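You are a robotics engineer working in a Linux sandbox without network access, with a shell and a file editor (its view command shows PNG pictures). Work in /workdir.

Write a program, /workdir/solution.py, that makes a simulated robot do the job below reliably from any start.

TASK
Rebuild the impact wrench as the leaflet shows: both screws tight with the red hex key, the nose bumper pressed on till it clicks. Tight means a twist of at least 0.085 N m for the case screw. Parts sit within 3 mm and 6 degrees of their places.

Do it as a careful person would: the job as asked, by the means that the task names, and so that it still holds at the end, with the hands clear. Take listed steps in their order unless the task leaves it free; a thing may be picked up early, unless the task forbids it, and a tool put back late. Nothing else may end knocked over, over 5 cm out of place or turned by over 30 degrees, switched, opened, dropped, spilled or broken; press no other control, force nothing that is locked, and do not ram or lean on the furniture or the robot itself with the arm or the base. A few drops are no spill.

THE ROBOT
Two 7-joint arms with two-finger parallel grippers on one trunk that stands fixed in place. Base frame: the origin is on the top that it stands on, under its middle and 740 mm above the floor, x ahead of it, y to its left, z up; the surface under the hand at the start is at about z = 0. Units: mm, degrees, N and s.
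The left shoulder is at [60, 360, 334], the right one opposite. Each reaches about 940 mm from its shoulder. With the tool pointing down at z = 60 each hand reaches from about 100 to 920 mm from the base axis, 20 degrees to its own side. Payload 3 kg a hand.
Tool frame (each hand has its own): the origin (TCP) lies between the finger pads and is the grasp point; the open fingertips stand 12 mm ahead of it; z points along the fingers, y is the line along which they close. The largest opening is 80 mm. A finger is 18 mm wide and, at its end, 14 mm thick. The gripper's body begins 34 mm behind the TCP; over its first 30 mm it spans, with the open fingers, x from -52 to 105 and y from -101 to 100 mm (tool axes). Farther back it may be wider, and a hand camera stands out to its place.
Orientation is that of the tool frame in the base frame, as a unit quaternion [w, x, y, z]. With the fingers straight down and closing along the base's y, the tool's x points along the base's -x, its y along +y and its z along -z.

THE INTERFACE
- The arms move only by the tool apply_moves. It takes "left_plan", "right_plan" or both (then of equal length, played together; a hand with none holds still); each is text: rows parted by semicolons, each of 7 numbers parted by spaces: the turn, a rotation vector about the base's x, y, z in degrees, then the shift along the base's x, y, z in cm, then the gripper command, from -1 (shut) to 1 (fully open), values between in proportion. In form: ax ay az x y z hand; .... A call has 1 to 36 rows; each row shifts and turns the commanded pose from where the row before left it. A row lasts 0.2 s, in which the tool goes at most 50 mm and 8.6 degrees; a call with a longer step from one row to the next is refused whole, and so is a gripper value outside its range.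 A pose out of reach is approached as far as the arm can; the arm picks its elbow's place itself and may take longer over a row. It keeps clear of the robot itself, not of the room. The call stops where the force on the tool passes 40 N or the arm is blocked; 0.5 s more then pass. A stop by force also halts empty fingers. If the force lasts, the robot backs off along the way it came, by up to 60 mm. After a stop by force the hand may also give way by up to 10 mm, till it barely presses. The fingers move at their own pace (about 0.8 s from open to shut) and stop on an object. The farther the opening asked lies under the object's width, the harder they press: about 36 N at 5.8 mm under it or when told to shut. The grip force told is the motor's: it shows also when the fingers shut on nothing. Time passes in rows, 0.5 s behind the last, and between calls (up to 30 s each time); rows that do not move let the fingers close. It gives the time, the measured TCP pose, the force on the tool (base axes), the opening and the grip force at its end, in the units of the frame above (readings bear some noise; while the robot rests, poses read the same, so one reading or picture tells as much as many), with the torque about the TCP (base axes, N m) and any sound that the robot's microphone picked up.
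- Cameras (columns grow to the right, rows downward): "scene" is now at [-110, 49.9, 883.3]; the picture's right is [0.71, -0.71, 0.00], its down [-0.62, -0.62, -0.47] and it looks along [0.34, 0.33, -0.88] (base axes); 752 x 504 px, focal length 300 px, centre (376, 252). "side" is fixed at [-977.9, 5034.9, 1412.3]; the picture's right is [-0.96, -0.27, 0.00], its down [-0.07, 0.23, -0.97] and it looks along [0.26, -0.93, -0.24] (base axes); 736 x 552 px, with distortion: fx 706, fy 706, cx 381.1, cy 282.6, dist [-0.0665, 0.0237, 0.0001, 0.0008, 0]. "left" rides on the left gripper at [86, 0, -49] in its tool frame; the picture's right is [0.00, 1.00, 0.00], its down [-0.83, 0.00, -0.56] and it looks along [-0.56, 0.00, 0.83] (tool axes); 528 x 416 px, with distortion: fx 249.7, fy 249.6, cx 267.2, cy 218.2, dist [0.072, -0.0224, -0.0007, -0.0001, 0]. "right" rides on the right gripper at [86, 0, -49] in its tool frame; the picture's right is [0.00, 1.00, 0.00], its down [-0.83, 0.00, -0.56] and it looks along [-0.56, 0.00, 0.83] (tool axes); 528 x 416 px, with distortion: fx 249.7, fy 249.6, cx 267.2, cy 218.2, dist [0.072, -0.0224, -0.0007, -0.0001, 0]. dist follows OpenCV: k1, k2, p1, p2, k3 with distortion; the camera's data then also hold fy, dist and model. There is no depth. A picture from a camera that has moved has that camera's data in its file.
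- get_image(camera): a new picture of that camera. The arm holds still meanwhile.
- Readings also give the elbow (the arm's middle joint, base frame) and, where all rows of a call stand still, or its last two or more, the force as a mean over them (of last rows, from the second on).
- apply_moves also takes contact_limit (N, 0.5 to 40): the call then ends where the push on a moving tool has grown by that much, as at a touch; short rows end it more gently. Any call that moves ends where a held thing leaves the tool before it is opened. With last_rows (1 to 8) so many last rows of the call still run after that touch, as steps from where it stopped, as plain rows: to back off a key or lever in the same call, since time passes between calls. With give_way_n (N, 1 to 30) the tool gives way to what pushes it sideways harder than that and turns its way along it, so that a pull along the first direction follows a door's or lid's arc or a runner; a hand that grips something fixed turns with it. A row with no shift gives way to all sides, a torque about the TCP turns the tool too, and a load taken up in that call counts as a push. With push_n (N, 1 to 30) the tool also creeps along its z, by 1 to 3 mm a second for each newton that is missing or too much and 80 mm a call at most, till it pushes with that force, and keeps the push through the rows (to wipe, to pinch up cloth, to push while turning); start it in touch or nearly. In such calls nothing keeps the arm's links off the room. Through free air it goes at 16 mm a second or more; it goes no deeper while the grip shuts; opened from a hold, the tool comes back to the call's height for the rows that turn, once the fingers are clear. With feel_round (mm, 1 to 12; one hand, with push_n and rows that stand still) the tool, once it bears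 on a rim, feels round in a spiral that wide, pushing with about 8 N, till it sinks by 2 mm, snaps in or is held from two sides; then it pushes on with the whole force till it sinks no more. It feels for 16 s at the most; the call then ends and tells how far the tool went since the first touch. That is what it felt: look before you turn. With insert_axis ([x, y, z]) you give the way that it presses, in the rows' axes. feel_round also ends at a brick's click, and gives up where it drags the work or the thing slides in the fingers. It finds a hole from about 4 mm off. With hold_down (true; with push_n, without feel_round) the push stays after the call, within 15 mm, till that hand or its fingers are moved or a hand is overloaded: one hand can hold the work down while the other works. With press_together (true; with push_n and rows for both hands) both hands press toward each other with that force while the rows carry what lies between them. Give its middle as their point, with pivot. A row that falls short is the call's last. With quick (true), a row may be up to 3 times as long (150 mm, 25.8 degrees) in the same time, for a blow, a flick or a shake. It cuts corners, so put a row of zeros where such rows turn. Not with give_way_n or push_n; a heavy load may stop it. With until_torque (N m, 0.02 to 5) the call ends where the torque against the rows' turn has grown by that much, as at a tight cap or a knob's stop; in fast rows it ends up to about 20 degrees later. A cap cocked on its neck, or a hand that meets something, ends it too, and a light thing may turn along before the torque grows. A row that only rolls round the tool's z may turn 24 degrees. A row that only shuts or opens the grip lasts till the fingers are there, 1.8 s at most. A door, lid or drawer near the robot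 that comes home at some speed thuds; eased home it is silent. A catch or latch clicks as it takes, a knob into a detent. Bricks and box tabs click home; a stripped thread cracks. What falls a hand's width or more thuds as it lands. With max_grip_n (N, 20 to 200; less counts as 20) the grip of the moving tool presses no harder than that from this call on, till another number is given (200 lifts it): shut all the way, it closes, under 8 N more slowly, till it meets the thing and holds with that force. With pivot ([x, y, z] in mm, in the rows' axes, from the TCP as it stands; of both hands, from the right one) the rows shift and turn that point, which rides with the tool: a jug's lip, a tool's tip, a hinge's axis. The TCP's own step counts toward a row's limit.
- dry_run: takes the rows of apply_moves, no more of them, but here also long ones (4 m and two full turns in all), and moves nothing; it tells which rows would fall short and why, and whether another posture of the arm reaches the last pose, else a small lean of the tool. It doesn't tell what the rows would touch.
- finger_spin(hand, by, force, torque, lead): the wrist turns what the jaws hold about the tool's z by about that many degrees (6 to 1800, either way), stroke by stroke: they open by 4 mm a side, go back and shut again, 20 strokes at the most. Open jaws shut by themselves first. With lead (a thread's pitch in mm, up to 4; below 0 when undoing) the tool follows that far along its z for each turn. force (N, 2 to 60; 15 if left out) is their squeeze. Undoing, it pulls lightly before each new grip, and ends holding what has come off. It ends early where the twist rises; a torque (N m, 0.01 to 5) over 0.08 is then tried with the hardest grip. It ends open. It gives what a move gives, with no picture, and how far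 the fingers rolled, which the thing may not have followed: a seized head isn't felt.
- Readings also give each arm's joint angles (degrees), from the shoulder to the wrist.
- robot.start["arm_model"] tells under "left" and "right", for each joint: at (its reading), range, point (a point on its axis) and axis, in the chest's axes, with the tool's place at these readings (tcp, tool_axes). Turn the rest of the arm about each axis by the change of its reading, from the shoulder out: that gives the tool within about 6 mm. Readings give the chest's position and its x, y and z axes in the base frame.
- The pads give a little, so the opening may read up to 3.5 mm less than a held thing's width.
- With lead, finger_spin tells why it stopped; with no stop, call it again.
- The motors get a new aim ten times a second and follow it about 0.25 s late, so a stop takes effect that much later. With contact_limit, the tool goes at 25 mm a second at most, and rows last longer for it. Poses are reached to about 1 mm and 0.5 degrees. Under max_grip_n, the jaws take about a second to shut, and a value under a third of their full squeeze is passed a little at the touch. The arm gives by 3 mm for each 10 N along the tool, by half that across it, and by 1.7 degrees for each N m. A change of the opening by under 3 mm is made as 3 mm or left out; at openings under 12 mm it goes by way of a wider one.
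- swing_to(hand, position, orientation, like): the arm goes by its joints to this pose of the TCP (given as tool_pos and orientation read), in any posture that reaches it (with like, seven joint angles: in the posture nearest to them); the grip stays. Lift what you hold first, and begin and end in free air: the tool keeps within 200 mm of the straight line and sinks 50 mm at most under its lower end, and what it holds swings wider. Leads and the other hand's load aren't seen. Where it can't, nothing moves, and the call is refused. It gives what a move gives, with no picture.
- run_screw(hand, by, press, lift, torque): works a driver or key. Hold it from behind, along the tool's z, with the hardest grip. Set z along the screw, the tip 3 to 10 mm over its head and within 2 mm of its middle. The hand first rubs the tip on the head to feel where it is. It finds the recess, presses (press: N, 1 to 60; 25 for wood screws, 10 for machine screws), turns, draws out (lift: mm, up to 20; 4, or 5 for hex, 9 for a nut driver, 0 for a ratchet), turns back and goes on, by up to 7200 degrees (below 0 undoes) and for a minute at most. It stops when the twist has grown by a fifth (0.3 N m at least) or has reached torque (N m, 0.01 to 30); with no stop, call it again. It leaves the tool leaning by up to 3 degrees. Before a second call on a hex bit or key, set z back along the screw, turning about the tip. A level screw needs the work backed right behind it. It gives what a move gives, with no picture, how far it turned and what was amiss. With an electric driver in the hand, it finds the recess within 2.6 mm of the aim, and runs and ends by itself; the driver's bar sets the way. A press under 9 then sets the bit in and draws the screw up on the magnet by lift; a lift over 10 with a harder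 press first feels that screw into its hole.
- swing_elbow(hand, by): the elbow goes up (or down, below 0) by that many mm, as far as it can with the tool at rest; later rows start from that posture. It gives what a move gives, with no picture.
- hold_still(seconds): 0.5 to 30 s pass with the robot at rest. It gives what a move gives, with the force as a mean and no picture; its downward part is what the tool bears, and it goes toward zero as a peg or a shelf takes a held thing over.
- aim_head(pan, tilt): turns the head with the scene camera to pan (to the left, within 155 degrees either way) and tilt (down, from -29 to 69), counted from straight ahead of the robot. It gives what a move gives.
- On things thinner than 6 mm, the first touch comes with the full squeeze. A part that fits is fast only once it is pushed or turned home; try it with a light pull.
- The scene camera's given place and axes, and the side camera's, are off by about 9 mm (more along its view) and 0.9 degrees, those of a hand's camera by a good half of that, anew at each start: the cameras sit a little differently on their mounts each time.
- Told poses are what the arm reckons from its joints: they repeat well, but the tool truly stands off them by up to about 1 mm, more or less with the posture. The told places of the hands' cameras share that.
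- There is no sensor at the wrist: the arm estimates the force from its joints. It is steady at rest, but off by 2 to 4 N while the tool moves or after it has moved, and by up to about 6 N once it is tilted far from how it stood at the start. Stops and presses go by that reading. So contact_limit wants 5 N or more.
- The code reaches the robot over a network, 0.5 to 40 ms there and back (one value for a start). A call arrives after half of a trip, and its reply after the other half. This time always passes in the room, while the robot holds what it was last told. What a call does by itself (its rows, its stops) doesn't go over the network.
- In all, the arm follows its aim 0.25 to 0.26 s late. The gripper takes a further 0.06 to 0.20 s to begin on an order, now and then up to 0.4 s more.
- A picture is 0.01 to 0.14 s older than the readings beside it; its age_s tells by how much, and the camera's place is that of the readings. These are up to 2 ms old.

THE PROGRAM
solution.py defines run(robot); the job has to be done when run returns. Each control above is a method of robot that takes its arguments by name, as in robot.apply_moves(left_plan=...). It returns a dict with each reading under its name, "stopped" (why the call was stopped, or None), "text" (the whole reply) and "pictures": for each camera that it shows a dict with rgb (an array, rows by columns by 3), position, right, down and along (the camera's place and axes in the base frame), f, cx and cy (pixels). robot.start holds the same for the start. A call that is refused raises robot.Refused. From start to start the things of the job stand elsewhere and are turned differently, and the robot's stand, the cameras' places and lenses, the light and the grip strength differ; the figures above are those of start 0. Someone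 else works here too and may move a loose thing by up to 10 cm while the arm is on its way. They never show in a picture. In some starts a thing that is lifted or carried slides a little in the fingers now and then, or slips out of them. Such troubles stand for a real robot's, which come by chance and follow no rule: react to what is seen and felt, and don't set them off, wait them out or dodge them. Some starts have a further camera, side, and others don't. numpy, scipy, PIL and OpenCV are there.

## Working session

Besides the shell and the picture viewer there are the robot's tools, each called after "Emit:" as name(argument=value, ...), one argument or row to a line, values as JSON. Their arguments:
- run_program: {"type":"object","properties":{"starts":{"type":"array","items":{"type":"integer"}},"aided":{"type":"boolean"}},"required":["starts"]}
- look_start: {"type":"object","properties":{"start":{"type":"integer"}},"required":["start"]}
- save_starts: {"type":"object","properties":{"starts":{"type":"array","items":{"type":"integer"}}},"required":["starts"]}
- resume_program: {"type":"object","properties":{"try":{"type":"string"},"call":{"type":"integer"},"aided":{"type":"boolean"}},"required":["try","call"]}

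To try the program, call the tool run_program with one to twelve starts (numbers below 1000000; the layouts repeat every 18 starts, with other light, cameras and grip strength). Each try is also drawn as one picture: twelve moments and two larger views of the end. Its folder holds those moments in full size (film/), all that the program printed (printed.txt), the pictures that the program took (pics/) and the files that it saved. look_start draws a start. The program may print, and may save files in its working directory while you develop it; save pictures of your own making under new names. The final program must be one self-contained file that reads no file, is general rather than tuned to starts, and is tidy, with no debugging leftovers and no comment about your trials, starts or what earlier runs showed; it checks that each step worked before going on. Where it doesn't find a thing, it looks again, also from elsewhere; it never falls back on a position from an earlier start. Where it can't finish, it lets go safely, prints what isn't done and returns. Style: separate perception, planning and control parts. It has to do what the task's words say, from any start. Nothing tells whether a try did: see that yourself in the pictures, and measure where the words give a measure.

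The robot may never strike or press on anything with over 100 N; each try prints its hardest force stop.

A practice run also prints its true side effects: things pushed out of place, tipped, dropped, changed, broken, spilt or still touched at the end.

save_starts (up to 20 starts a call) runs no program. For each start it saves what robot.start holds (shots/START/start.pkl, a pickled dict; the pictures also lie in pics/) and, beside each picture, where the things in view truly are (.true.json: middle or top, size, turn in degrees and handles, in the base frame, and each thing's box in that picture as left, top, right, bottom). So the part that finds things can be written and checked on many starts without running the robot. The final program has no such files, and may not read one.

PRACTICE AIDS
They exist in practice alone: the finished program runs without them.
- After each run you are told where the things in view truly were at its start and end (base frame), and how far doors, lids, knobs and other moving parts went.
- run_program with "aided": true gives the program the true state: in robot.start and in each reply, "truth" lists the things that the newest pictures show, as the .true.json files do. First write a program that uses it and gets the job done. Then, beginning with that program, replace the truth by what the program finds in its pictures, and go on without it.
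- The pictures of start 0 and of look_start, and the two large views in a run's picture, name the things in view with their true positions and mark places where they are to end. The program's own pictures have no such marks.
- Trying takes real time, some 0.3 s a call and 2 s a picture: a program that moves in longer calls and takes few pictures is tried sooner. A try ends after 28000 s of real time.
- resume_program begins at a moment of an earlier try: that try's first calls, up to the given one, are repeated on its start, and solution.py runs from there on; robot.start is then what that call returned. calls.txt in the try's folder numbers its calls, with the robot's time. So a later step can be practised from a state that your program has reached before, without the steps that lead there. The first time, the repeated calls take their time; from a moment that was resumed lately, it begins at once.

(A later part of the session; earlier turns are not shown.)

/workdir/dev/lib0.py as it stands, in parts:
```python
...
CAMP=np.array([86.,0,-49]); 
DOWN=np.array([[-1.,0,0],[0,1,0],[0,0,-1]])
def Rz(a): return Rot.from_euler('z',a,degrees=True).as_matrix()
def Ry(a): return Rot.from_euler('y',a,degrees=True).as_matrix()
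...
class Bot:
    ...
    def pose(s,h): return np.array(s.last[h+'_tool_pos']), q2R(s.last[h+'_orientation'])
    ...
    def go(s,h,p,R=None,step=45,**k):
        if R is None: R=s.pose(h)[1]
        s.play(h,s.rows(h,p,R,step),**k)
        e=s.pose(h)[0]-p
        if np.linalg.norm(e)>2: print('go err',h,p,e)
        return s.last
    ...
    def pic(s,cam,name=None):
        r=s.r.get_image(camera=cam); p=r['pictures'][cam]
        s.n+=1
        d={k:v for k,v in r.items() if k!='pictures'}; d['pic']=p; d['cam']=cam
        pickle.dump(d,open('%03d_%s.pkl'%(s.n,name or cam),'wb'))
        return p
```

Emit:
run_program(
  starts=[2],
  aided=true,
)

```text
start 2: the program ran to its end; ended at 27 s after 34 calls; force stops 0; side effects: none; picture: runs/002_start2/film.png
truly, at the start (base frame, mm): planet gear middle [488.0, 207.0, 5.0], turned 170.0 degrees; planet gear middle [204.0, -68.0, 5.0], turned -76.0 degrees; planet gear middle [524.0, 251.0, 5.0], turned -5.0 degrees; ring gear spindle middle [336.0, 144.0, 34.0], turned -145.0 degrees; spring seat middle [157.0, 127.0, 6.0], turned 157.0 degrees; hammer spring middle [102.0, 217.0, 11.0], turned -16.0 degrees; striking hammer middle [296.0, 279.0, 13.0], turned 177.0 degrees; square drive anvil middle [506.0, 84.0, 25.0], turned 147.0 degrees; thrust washer middle [290.0, -125.0, 14.0], turned -90.0 degrees; hammer case middle [379.0, -139.0, 46.0], turned -172.0 degrees; case screw middle [225.0, -185.0, 40.0], turned -90.0 degrees; case screw middle [225.0, -235.0, 40.0], turned -90.0 degrees; nose bumper middle [349.0, -284.0, 6.0], turned -13.0 degrees; leaflet middle [648.0, -86.0, 133.0], turned -91.0 degrees; red hex key middle [225.0, -310.0, 62.0], turned 0.0 degrees
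truly, at the end (base frame, mm): planet gear middle [488.0, 207.0, 5.0], turned 170.0 degrees; planet gear middle [204.0, -68.0, 5.0], turned -76.0 degrees; planet gear middle [524.0, 251.0, 5.0], turned -5.0 degrees; ring gear spindle middle [336.0, 144.0, 34.0], turned -145.0 degrees; spring seat middle [157.0, 127.0, 6.0], turned 157.0 degrees; hammer spring middle [102.0, 217.0, 11.0], turned -16.0 degrees; striking hammer middle [296.0, 279.0, 13.0], turned 177.0 degrees; square drive anvil middle [506.0, 84.0, 25.0], turned 147.0 degrees; thrust washer middle [290.0, -125.0, 14.0], turned -90.0 degrees; hammer case middle [379.0, -139.0, 46.0], turned -172.0 degrees; case screw middle [225.0, -185.0, 40.0], turned -90.0 degrees; case screw middle [225.0, -235.0, 40.0], turned -90.0 degrees; nose bumper middle [349.0, -284.0, 6.0], turned -13.0 degrees; red hex key middle [225.0, -310.0, 62.0], turned 0.0 degrees; leaflet middle [648.0, -86.0, 133.0], turned -91.0 degrees
/workdir/runs/002_start2 ['.link', 'solution.py', 'printed.txt', 'pics'] ['Refused', 'start']
[ 0.37460659  0.         -0.92718385]
time: 1.2
left_tool_pos: [399.4, 400.3, 299.4]
left_orientation: [0.002, 0.0, 1.0, -0.002]
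left_contact_force: [0.8, -1.1, -1.8]
left_wrist_torque: [0.23, -0.03, -0.01]
left_finger_gap: 79.9
left_finger_force: 0.1
left_joint angles: [-2.7, -35.6, -4.0, 157.5, -2.6, 57.9, -4.6]
left_elbow: [-57.0, 359.9, 638.8]
right_tool_pos: [574.4, -191.3, 360.9]
right_orientation: [-0.001, 0.0, 1.0, 0.0]
right_contact_force: [1.6, 1.0, -1.8]
right_wrist_torque: [-0.19, 0.34, -0.24]
right_finger_gap: 79.9
right_finger_force: 0.1
right_joint angles: [13.5, -2.2, 4.6, 116.8, 0.2, 65.5, 18.0]
right_elbow: [127.0, -337.1, 653.1]
left joints allow a turn about the tool's z of: [260.0, -180.0]
chest position: [0.1, -0.0, 334.0]
chest axes: [[1.0, 0.0, 0.0], [0.0, 1.0, 0.0], [0.0, 0.0, 1.0]]
head pan, tilt: [9.0, 64.3] ['stopped', 'text', 'time', 'left_tool_pos', 'left_orientation', 'left_contact_force', 'left_wrist_torque', 'left_finger_gap', 'left_finger_force', 'left_joint angles', 'left_elbow', 'right_tool_pos', 'right_orientation', 'right_contact_force', 'right_wrist_torque', 'right_finger_gap', 'right_finger_force', 'right_joint angles', 'right_elbow', "left joints allow a turn about the tool's z of", 'chest position', 'chest axes', 'head pan, tilt', 'truth', 'pictures'] []
taken
go err right [ 236. -235.  181.] [18.5 37.2 -9.8]
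```

```bash
cd /workdir; ls runs/002_start2 runs/002_start2/pics; cat runs/002_start2/calls.txt | cut -c1-200 | head -20; cat > dev/mont.py <<'EOF'
import sys,pickle,numpy as np,cv2
# mont.py out scale cols files...
out,sc,cols=sys.argv[1],float(sys.argv[2]),int(sys.argv[3])
ims=[]
for f in sys.argv[4:]:
    if f.endswith('pkl'): im=pickle.load(open(f,'rb'))['pic']['rgb'][...,::-1]
    else: im=cv2.imread(f)
    if im.shape[1]==528: im=im[::-1,::-1]
    im=cv2.resize(np.ascontiguousarray(im),None,fx=sc,fy=sc,interpolation=cv2.INTER_CUBIC)
    cv2.putText(im,f.split('/')[-1],(4,16),0,0.5,(0,255,255),1)
    ims.append(im)
H=max(i.shape[0] for i in ims);W=max(i.shape[1] for i in ims)
M=np.zeros((H*((len(ims)+cols-1)//cols),W*cols,3),np.uint8)
for k,i in enumerate(ims): M[(k//cols)*H:(k//cols)*H+i.shape[0],(k%cols)*W:(k%cols)*W+i.shape[1]]=i
cv2.imwrite(out,M)
EOF
python3 dev/mont.py m.png 2.8 1 runs/002_start2/001*.pkl;python3 dev/mont.py m1.png 1.2 3 runs/002_start2/00[2-9]*.pkl runs/002_start2/010*.pkl
```

```text
runs/002_start2:
001_right.pkl
002_right.pkl
003_right.pkl
004_right.pkl
005_right.pkl
006_right.pkl
007_right.pkl
008_right.pkl
009_right.pkl
010_right.pkl
011_right.pkl
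012_right.pkl
013_right.pkl
014_right.pkl
015_right.pkl
016_right.pkl
calls.txt
film
film.png
pics
printed.txt
solution.py

runs/002_start2/pics:
000_left.json
000_left.png
000_right.json
000_right.png
000_scene.json
000_scene.png
000_side.json
000_side.png
003_right.json
003_right.png
004_right.json
004_right.png
006_right.json
006_right.png
009_right.json
009_right.png
011_right.json
011_right.png
013_right.json
013_right.png
015_right.json
015_right.png
018_right.json
018_right.png
020_right.json
020_right.png
022_right.json
022_right.png
024_right.json
024_right.png
027_right.json
027_right.png
029_right.json
029_right.png
031_right.json
031_right.png
033_right.json
033_right.png
036_right.json
036_right.png
038_right.json
038_right.png
1 1.2 s apply_moves
2 2.5 s apply_moves
3 2.5 s get_image
4 2.5 s get_image
5 3.8 s apply_moves
6 3.8 s get_image
7 5.8 s apply_moves
8 5.8 s get_image
9 6.9 s apply_moves
10 6.9 s get_image
11 9.4 s apply_moves
12 9.4 s get_image
13 10.5 s apply_moves
14 10.5 s get_image
15 11.8 s apply_moves
16 11.8 s get_image
17 13.5 s apply_moves
18 13.5 s get_image
19 15.3 s apply_moves
20 15.3 s get_image
```

View /workdir/m1.png

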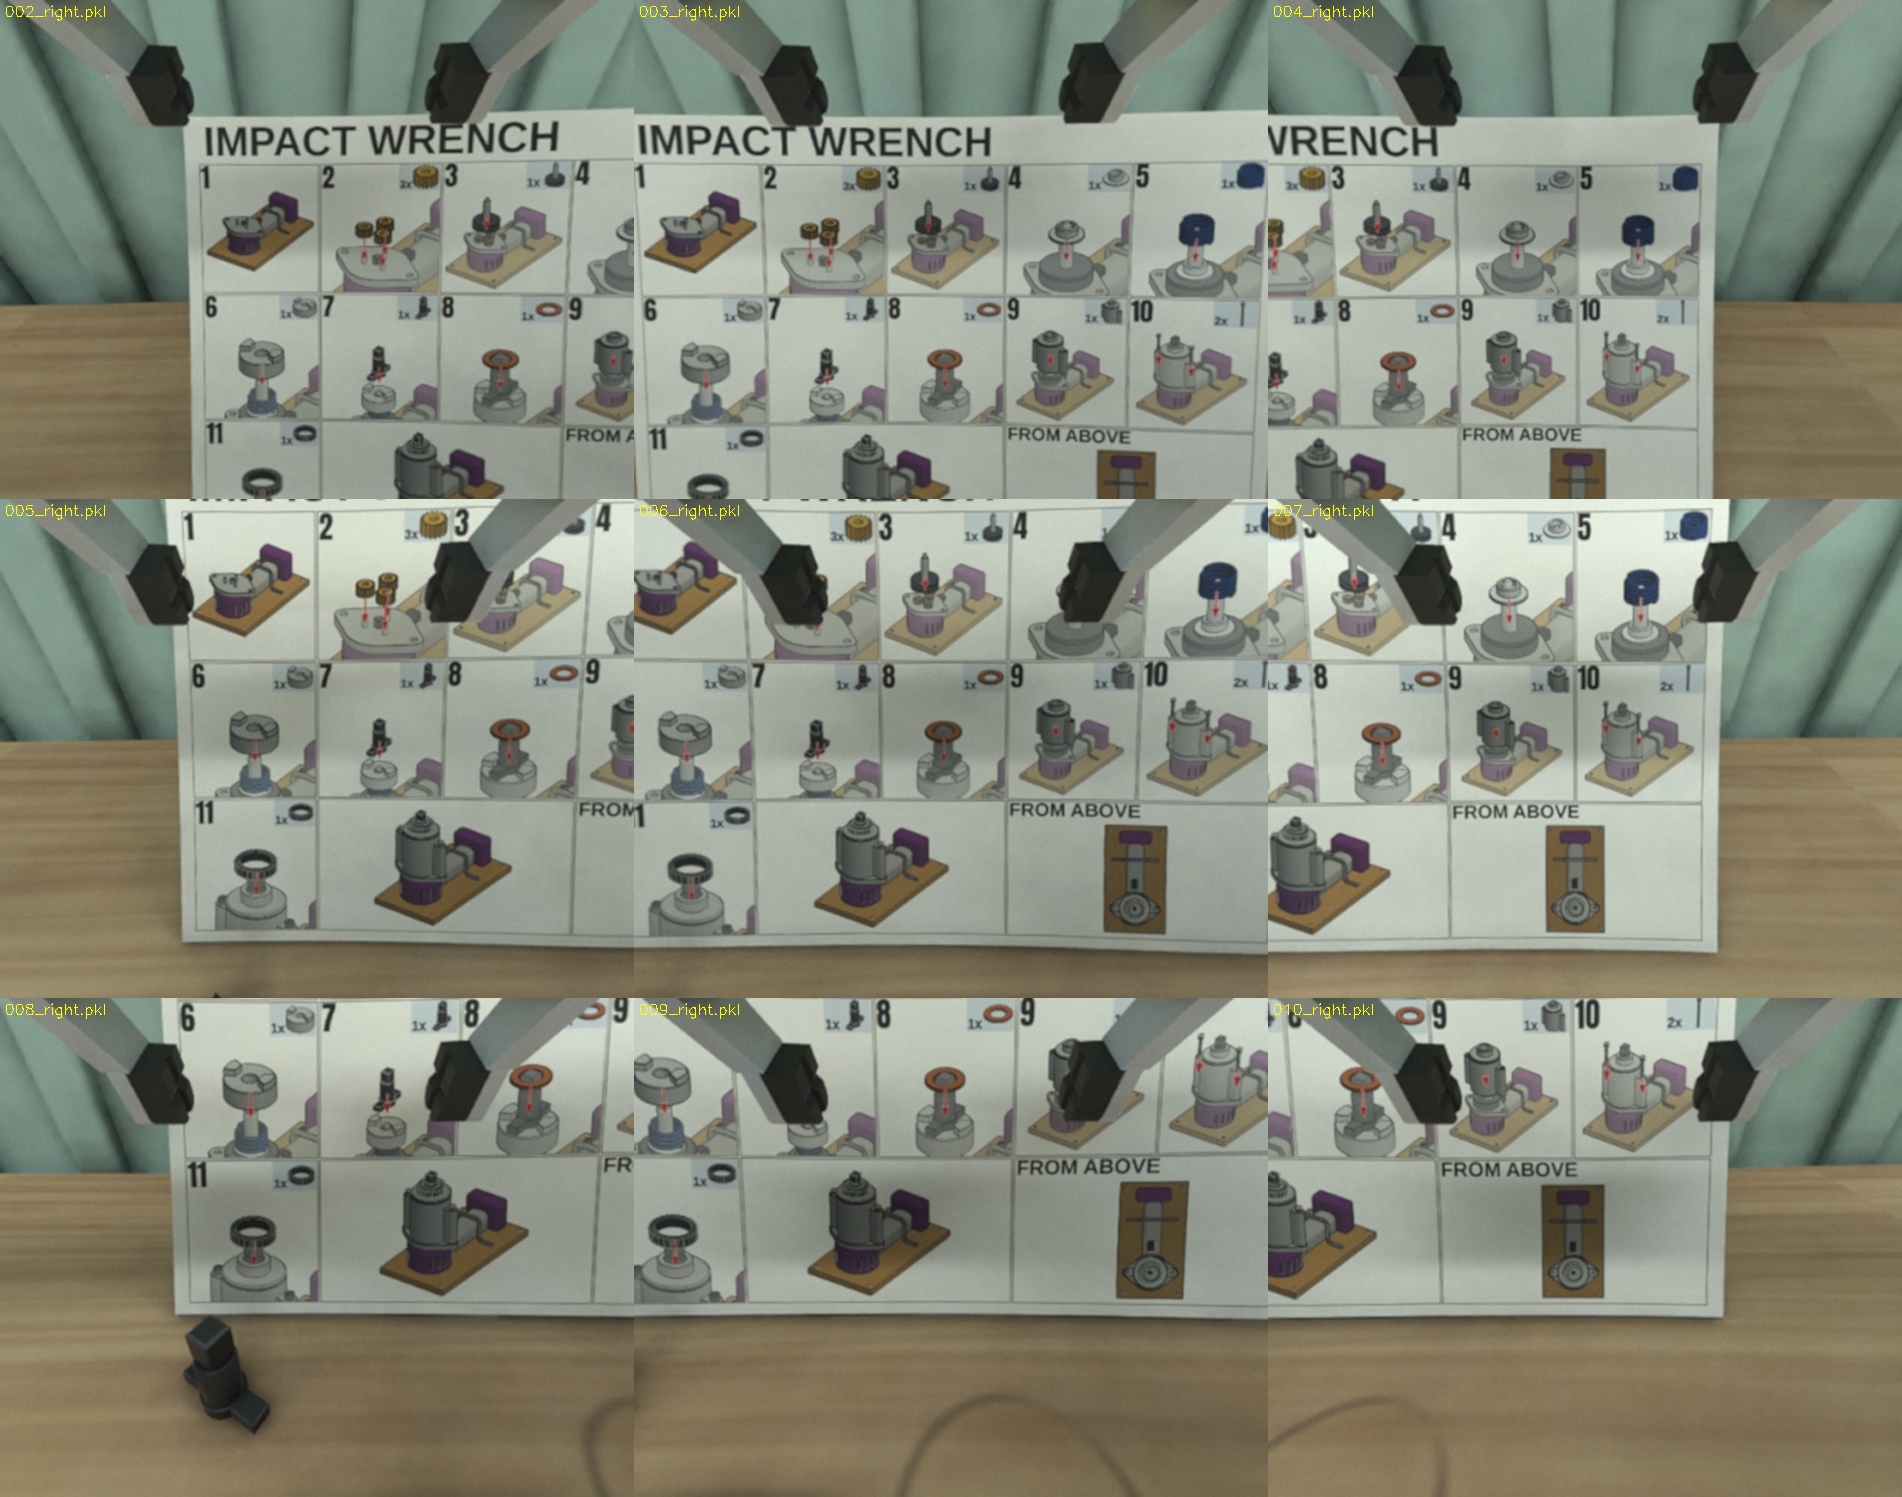

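```bash
cd /workdir; python3 dev/mont.py m1.png 1.7 2 runs/002_start2/01[1-6]*.pkl; python3 -c "
import pickle
for i in (11,13,15,16):
    d=pickle.load(open(f'runs/002_start2/{i:03d}_right.pkl','rb')); print(d['truth'] if i==13 else '', d['pic']['position'], list(d))
"
```

```text
 [299.8 -85.4 329.6] ['stopped', 'text', 'taken', 'truth', 'pic', 'cam']
[{'name': 'planet gear', 'centre': [488.0, 207.0, 5.0], 'size': [17.0, 17.0, 10.0], 'yaw': 170.0, 'tilt': 0, 'foot_top_z': [0.0, 10.0]}, {'name': 'planet gear', 'centre': [204.0, -68.0, 5.0], 'size': [17.0, 17.0, 10.0], 'yaw': -76.0, 'tilt': 0, 'foot_top_z': [0.0, 10.0]}, {'name': 'planet gear', 'centre': [524.0, 251.0, 5.0], 'size': [17.0, 17.0, 10.0], 'yaw': -5.0, 'tilt': 0, 'foot_top_z': [0.0, 10.0]}, {'name': 'ring gear spindle', 'centre': [336.0, 144.0, 34.0], 'size': [54.0, 54.0, 68.0], 'yaw': -145.0, 'tilt': 0, 'foot_top_z': [0.0, 68.0]}, {'name': 'spring seat', 'centre': [157.0, 127.0, 6.0], 'size': [36.0, 36.0, 12.0], 'yaw': 157.0, 'tilt': 0, 'foot_top_z': [0.0, 12.0]}, {'name': 'hammer spring', 'centre': [102.0, 217.0, 11.0], 'size': [33.0, 33.0, 22.0], 'yaw': -16.0, 'tilt': 0, 'foot_top_z': [0.0, 22.0]}, {'name': 'striking hammer', 'centre': [296.0, 279.0, 13.0], 'size': [52.0, 52.0, 26.0], 'yaw': 177.0, 'tilt': 0, 'foot_top_z': [0.0, 27.0]}, {'name': 'square drive anvil', 'centre': [506.0, 84.0, 25.0], 'size': [22.0, 47.0, 49.0], 'yaw': 147.0, 'tilt': 0, 'foot_top_z': [0.0, 49.0]}, {'name': 'thrust washer', 'centre': [290.0, -125.0, 14.0], 'size': [36.0, 36.0, 3.0], 'yaw': -90.0, 'tilt': 0, 'foot_top_z': [12.0, 15.0]}, {'name': 'hammer case', 'centre': [379.0, -139.0, 46.0], 'size': [97.0, 62.0, 91.0], 'yaw': -172.0, 'tilt': 0, 'foot_top_z': [0.0, 91.0]}, {'name': 'case screw', 'centre': [225.0, -185.0, 40.0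], 'size': [10.0, 10.0, 72.0], 'yaw': -90.0, 'tilt': 0, 'foot_top_z': [4.0, 76.0]}, {'name': 'case screw', 'centre': [225.0, -235.0, 40.0], 'size': [10.0, 10.0, 72.0], 'yaw': -90.0, 'tilt': 0, 'foot_top_z': [4.0, 76.0]}, {'name': 'nose bumper', 'centre': [349.0, -284.0, 6.0], 'size': [43.0, 43.0, 12.0], 'yaw': -13.0, 'tilt': 0, 'foot_top_z': [0.0, 13.0]}, {'name': 'red hex key', 'centre': [225.0, -310.0, 62.0], 'size': [78.0, 15.0, 116.0], 'yaw': 0.0, 'tilt': 0, 'foot_top_z': [4.0, 120.0]}, {'name': 'leaflet', 'centre': [648.0, -86.0, 133.0], 'size': [420.0, 193.0, 265.0], 'yaw': -91.0, 'tilt': 0, 'foot_top_z': [0.0, 265.0]}] [198.9  -0.6 230.4] ['stopped', 'text', 'taken', 'truth', 'pic', 'cam']
 [ 199.2 -125.7  200.4] ['stopped', 'text', 'taken', 'truth', 'pic', 'cam']
 [ 168.2 -197.8  220.5] ['stopped', 'text', 'taken', 'truth', 'pic', 'cam']
```

View /workdir/m1.png

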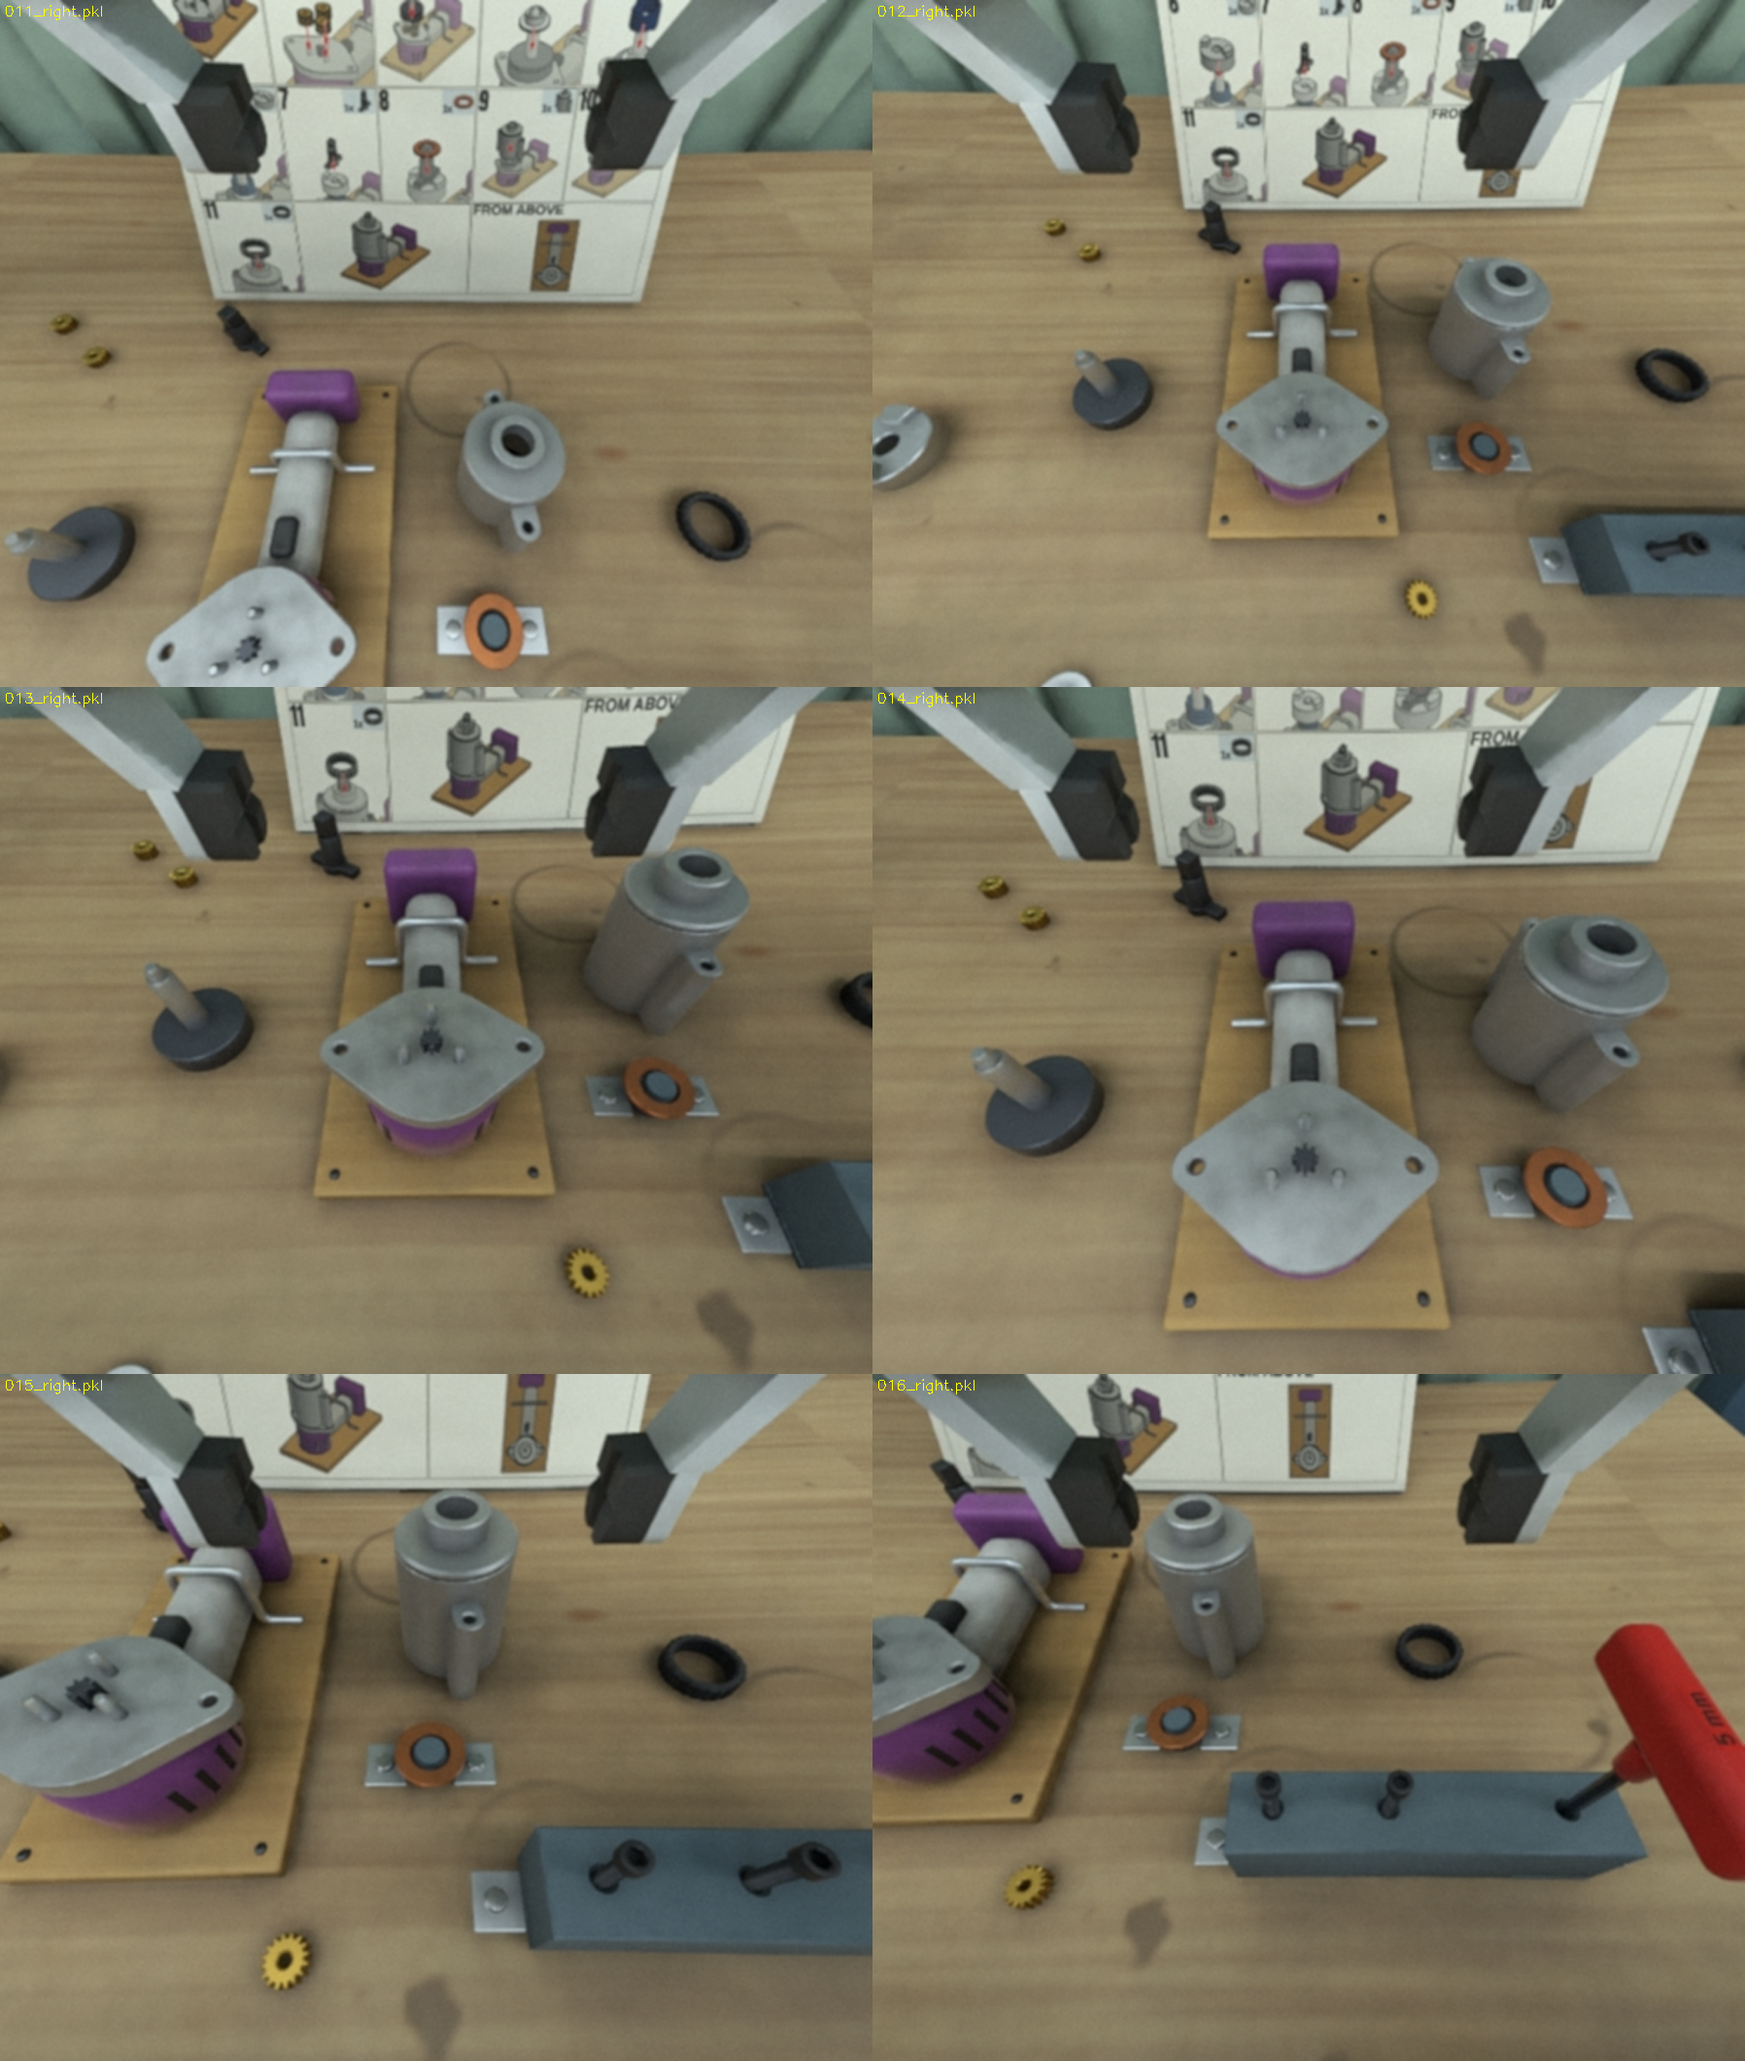

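Emit:
look_start(
  start=2,
)

```text
time: 0.0
left_tool_pos: [510.5, 337.1, 275.1]
left_orientation: [0.0, 0.0, 1.0, 0.0]
left_contact_force: [0.0, 0.0, 0.0]
left_wrist_torque: [0.0, 0.0, 0.0]
left_finger_gap: 79.9
left_finger_force: 0.1
left_joint angles: [1.6, -12.3, 1.3, 141.4, 0.4, 50.9, 2.7]
left_elbow: [72.9, 357.9, 660.0]
right_tool_pos: [574.5, -191.6, 361.0]
right_orientation: [-0.001, 0.0, 1.0, 0.0]
right_contact_force: [0.0, 0.0, 0.0]
right_wrist_torque: [0.0, 0.0, 0.0]
right_finger_gap: 79.9
right_finger_force: 0.1
right_joint angles: [13.5, -2.2, 4.5, 116.8, 0.2, 65.5, 17.9]
right_elbow: [126.0, -336.9, 653.1]
chest position: [0.1, -0.0, 334.0]
chest axes: [[1.0, 0.0, 0.0], [0.0, 1.0, 0.0], [0.0, 0.0, 1.0]]
head pan, tilt: [9.0, 64.3]
pictures: runs/003_start2/pics/000_scene.png, runs/003_start2/pics/000_right.png, runs/003_start2/pics/000_left.png, runs/003_start2/pics/000_side.png
```

```bash
cd /workdir; cat > dev/e2.py <<'EOF'
def run(robot):
    b=Bot(robot)
    T={}
    for t in robot.start['truth']: T.setdefault(t['name'],t)
    Rt=Ry(34)@DOWN
    print(Rt@np.array([-.56,0,.83]))
    def look(h,p,top,name,yaw=0):
        p=np.array(p,float)
        q=b.pose(h)[0]; b.go(h,[q[0],q[1],max(q[2],190)])
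        R=Rz(yaw)@Rt
        c=np.array([p[0],p[1],top+118])-R@CAMP
        b.go(h,[c[0],c[1],190],R); b.go(h,c,R); b.pic(h,name+'_top')
        R=Rz(yaw)@DOWN
        c=np.array([p[0],p[1],top+20])+R@np.array([-10,0,0])
        b.go(h,c+[0,0,20],R); b.go(h,c,R); b.pic(h,name+'_obl')
    b.go('right',[450,-400,300],DOWN)
    look('left',[488,207,0],10,'gear')
    look('left',T['square drive anvil']['centre'],49,'anvil')
    look('left',T['ring gear spindle']['centre'],68,'spindle')
    look('left',T['striking hammer']['centre'],26,'hammer',-30)
    look('left',T['spring seat']['centre'],12,'seat',-60)
    look('left',[290,0,0],85,'plate',-45)
    b.go('left',[400,200,250],DOWN)
    b.go('left',[450,400,300],DOWN)
    look('right',[290,0,0],85,'plate',0)
    look('right',T['hammer case']['centre'],91,'case')
    look('right',T['nose bumper']['centre'],13,'bumper')
    b.go('right',[400,-200,250],DOWN)
    for p in ([225,-310,120],[225,-410,120],[225,-335,80],[102,-217,20]):
        rows=b.rows('right',p,DOWN,step=200)
        r=robot.dry_run(right_plan='; '.join(' '.join('%.4f'%v for v in r) for r in rows))
        print(p,r)
EOF
cat dev/lib0.py dev/e2.py > solution.py
```

```text
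(no output)
```

Emit:
run_program(
  starts=[2],
  aided=true,
)

```text
start 2: the program ran to its end; ended at 67 s after 71 calls; force stops 2, the hardest at 226 N; side effects: none; picture: runs/004_start2/film.png
truly, at the start (base frame, mm): planet gear middle [488.0, 207.0, 5.0], turned 170.0 degrees; planet gear middle [204.0, -68.0, 5.0], turned -76.0 degrees; planet gear middle [524.0, 251.0, 5.0], turned -5.0 degrees; ring gear spindle middle [336.0, 144.0, 34.0], turned -145.0 degrees; spring seat middle [157.0, 127.0, 6.0], turned 157.0 degrees; hammer spring middle [102.0, 217.0, 11.0], turned -16.0 degrees; striking hammer middle [296.0, 279.0, 13.0], turned 177.0 degrees; square drive anvil middle [506.0, 84.0, 25.0], turned 147.0 degrees; thrust washer middle [290.0, -125.0, 14.0], turned -90.0 degrees; hammer case middle [379.0, -139.0, 46.0], turned -172.0 degrees; case screw middle [225.0, -185.0, 40.0], turned -90.0 degrees; case screw middle [225.0, -235.0, 40.0], turned -90.0 degrees; nose bumper middle [349.0, -284.0, 6.0], turned -13.0 degrees; leaflet middle [648.0, -86.0, 133.0], turned -91.0 degrees; red hex key middle [225.0, -310.0, 62.0], turned 0.0 degrees
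truly, at the end (base frame, mm): planet gear middle [488.0, 207.0, 5.0], turned 170.0 degrees; planet gear middle [204.0, -68.0, 5.0], turned -76.0 degrees; planet gear middle [524.0, 251.0, 5.0], turned -5.0 degrees; ring gear spindle middle [336.0, 144.0, 34.0], turned -145.0 degrees; spring seat middle [157.0, 127.0, 6.0], turned 157.0 degrees; hammer spring middle [102.0, 217.0, 11.0], turned -16.0 degrees; striking hammer middle [296.0, 279.0, 13.0], turned 177.0 degrees; square drive anvil middle [506.0, 84.0, 25.0], turned 147.0 degrees; thrust washer middle [290.0, -125.0, 14.0], turned -90.0 degrees; hammer case middle [343.0, -187.0, 46.0], turned -177.0 degrees; case screw middle [225.0, -185.0, 40.0], turned -90.0 degrees; case screw middle [225.0, -235.0, 40.0], turned -90.0 degrees; nose bumper middle [349.0, -284.0, 6.0], turned -13.0 degrees; red hex key middle [225.0, -310.0, 62.0], turned 0.0 degrees; leaflet middle [661.0, -87.0, 133.0], turned -94.0 degrees

[102, -217, 20] {'stopped': None, 'text': 'right hand would fall short: row 1, 2 (row 1: joint 4 at its end (1 is at the shoulder); short by 21.0 mm and 0.0 degrees; no clear posture reaches the last pose from here)', 'right hand would fall short': 'row 1, 2 (row 1: joint 4 at its end (1 is at the shoulder); short by 21.0 mm and 0.0 degrees; no clear posture reaches the last pose from here)', 'truth': [{'name': 'planet gear', 'centre': [488.0, 207.0, 5.0], 'size': [17.0, 17.0, 10.0], 'yaw': 170.0, 'tilt': 0, 'foot_top_z': [0.0, 10.0]}, {'name': 'planet gear', 'centre': [204.0, -68.0, 5.0], 'size': [17.0, 17.0, 10.0], 'yaw': -76.0, 'tilt': 0, 'foot_top_z': [0.0, 10.0]}, {'name': 'planet gear', 'centre': [524.0, 251.0, 5.0], 'size': [17.0, 17.0, 10.0], 'yaw': -5.0, 'tilt': 0, 'foot_top_z': [0.0,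 10.0]}, {'name': 'ring gear spindle', 'centre': [336.0, 144.0, 34.0], 'size': [54.0, 54.0, 68.0], 'yaw': -145.0, 'tilt': 0, 'foot_top_z': [0.0, 68.0]}, {'name': 'spring seat', 'centre': [157.0, 127.0, 6.0], 'size': [36.0, 36.0, 12.0], 'yaw': 157.0, 'tilt': 0, 'foot_top_z': [0.0, 12.0]}, {'name': 'hammer spring', 'centre': [102.0, 217.0, 11.0], 'size': [33.0, 33.0, 22.0], 'yaw': -16.0, 'tilt': 0, 'foot_top_z': [0.0, 22.0]}, {'name': 'striking hammer', 'centre': [296.0, 279.0, 13.0], 'size': [52.0, 52.0, 26.0], 'yaw': 177.0, 'tilt': 0, 'foot_top_z': [0.0, 27.0]}, {'name': 'square drive anvil', 'centre': [506.0, 84.0, 25.0], 'size': [22.0, 47.0, 49.0], 'yaw': 147.0, 'tilt': 0, 'foot_top_z': [0.0, 49.0]}, {'name': 'thrust washer', 'centre': [290.0, -125.0, 14.0], 'size': [36.0, 36.0, 3.0], 'yaw': -90.0, 'tilt': 0, 'foot_top_z': [12.0, 15.0]}, {'name': 'hammer case', 'centre': [343.0, -187.0, 46.0], 'size': [97.0, 62.0, 91.0], 'yaw': -177.0, 'tilt': 0, 'foot_top_z': [0.0, 91.0]}, {'name': 'case screw', 'centre': [225.0, -185.0, 40.0], 'size': [10.0, 10.0, 72.0], 'yaw': -90.0, 'tilt': 0, 'foot_top_z': [4.0, 76.0]}, {'name': 'case screw', 'centre': [225.0, -235.0, 40.0], 'size': [10.0, 10.0, 72.0], 'yaw': -90.0, 'tilt': 0, 'foot_top_z': [4.0, 76.0]}, {'name': 'nose bumper', 'centre': [349.0, -284.0, 6.0], 'size': [43.0, 43.0, 12.0], 'yaw': -13.0, 'tilt': 0, 'foot_top_z': [0.0, 13.0]}, {'name': 'red hex key', 'centre': [225.0, -310.0, 62.0], 'size': [78.0, 15.0, 116.0], 'yaw': 0.0, 'tilt': 0, 'foot_top_z': [4.0, 120.0]}, {'name': 'leaflet', 'centre': [661.0, -87.0, 133.0], 'size': [420.0, 193.0, 265.0], 'yaw': -94.0, 'tilt': 0, 'foot_top_z': [0.0, 265.0]}], 'pictures': {}}
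```

```bash
cd /workdir; cut -c1-300 runs/004_start2/printed.txt; python3 dev/mont.py m1.png 1.2 3 runs/004_start2/00*.pkl; python3 dev/mont.py m2.png 1.2 3 runs/004_start2/01*.pkl
```

```text
[ 1.30930750e-04  0.00000000e+00 -1.00124921e+00]
go err left [np.float64(304.8), np.float64(273.9), 190] [  0.1   0.1 -63. ]
go err left [np.float64(178.9483894848335), np.float64(88.9842742679579), 190] [ 25.25161052  38.31572573 -12.2       ]
go err left [178.94838948  88.98427427  41.28656925] [10.95161052 15.61572573 56.51343075]
go err left [np.float64(161.5), np.float64(118.4), 190] [-1.000e-01 -3.000e-01 -1.254e+02]
go err left [np.float64(321.03971008169856), np.float64(-31.03971008169856), 190] [-156.43971008  146.93971008 -124.5       ]
STOP stopped in row 5 (right hand): the force on the tool passed its limit at 59 N (the readings are from after the stop); the commanded pose is now the measured one
go err right [ 359. -284.   53.] [-0.2  0.   4.6]
STOP stopped in row 1 (right hand): the force on the tool passed its limit at 226 N (the readings are from after the stop); the commanded pose is now the measured one
go err right [ 359. -284.   33.] [ 6.2  3.5 21. ]
[225, -310, 120] {'stopped': None, 'text': 'right hand would fall short: row 2 (row 2: joint 4 at its end (1 is at the shoulder); short by 99.0 mm and 0.0 degrees; another posture of the arm reaches the last pose)', 'right hand would fall short': 'row 2 (row 2: joint 4 at its end (1 is at the should
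[225, -410, 120] {'stopped': None, 'text': "right hand would fall short: row 1, 2 (row 1: the arm would meet the robot's body; short by 7.0 mm and 0.0 degrees; another posture of the arm reaches the last pose)", 'right hand would fall short': "row 1, 2 (row 1: the arm would meet the robot's body; sh
[225, -335, 80] {'stopped': None, 'text': 'right hand would fall short: row 2 (row 2: joint 4 at its end (1 is at the shoulder); short by 126.0 mm and 0.0 degrees; no clear posture reaches the last pose from here; it does with the tool turned by [0.0, 15.0, 0.0] degrees about the base axes)', 'right
[102, -217, 20] {'stopped': None, 'text': 'right hand would fall short: row 1, 2 (row 1: joint 4 at its end (1 is at the shoulder); short by 21.0 mm and 0.0 degrees; no clear posture reaches the last pose from here)', 'right hand would fall short': 'row 1, 2 (row 1: joint 4 at its end (1 is at the s
```

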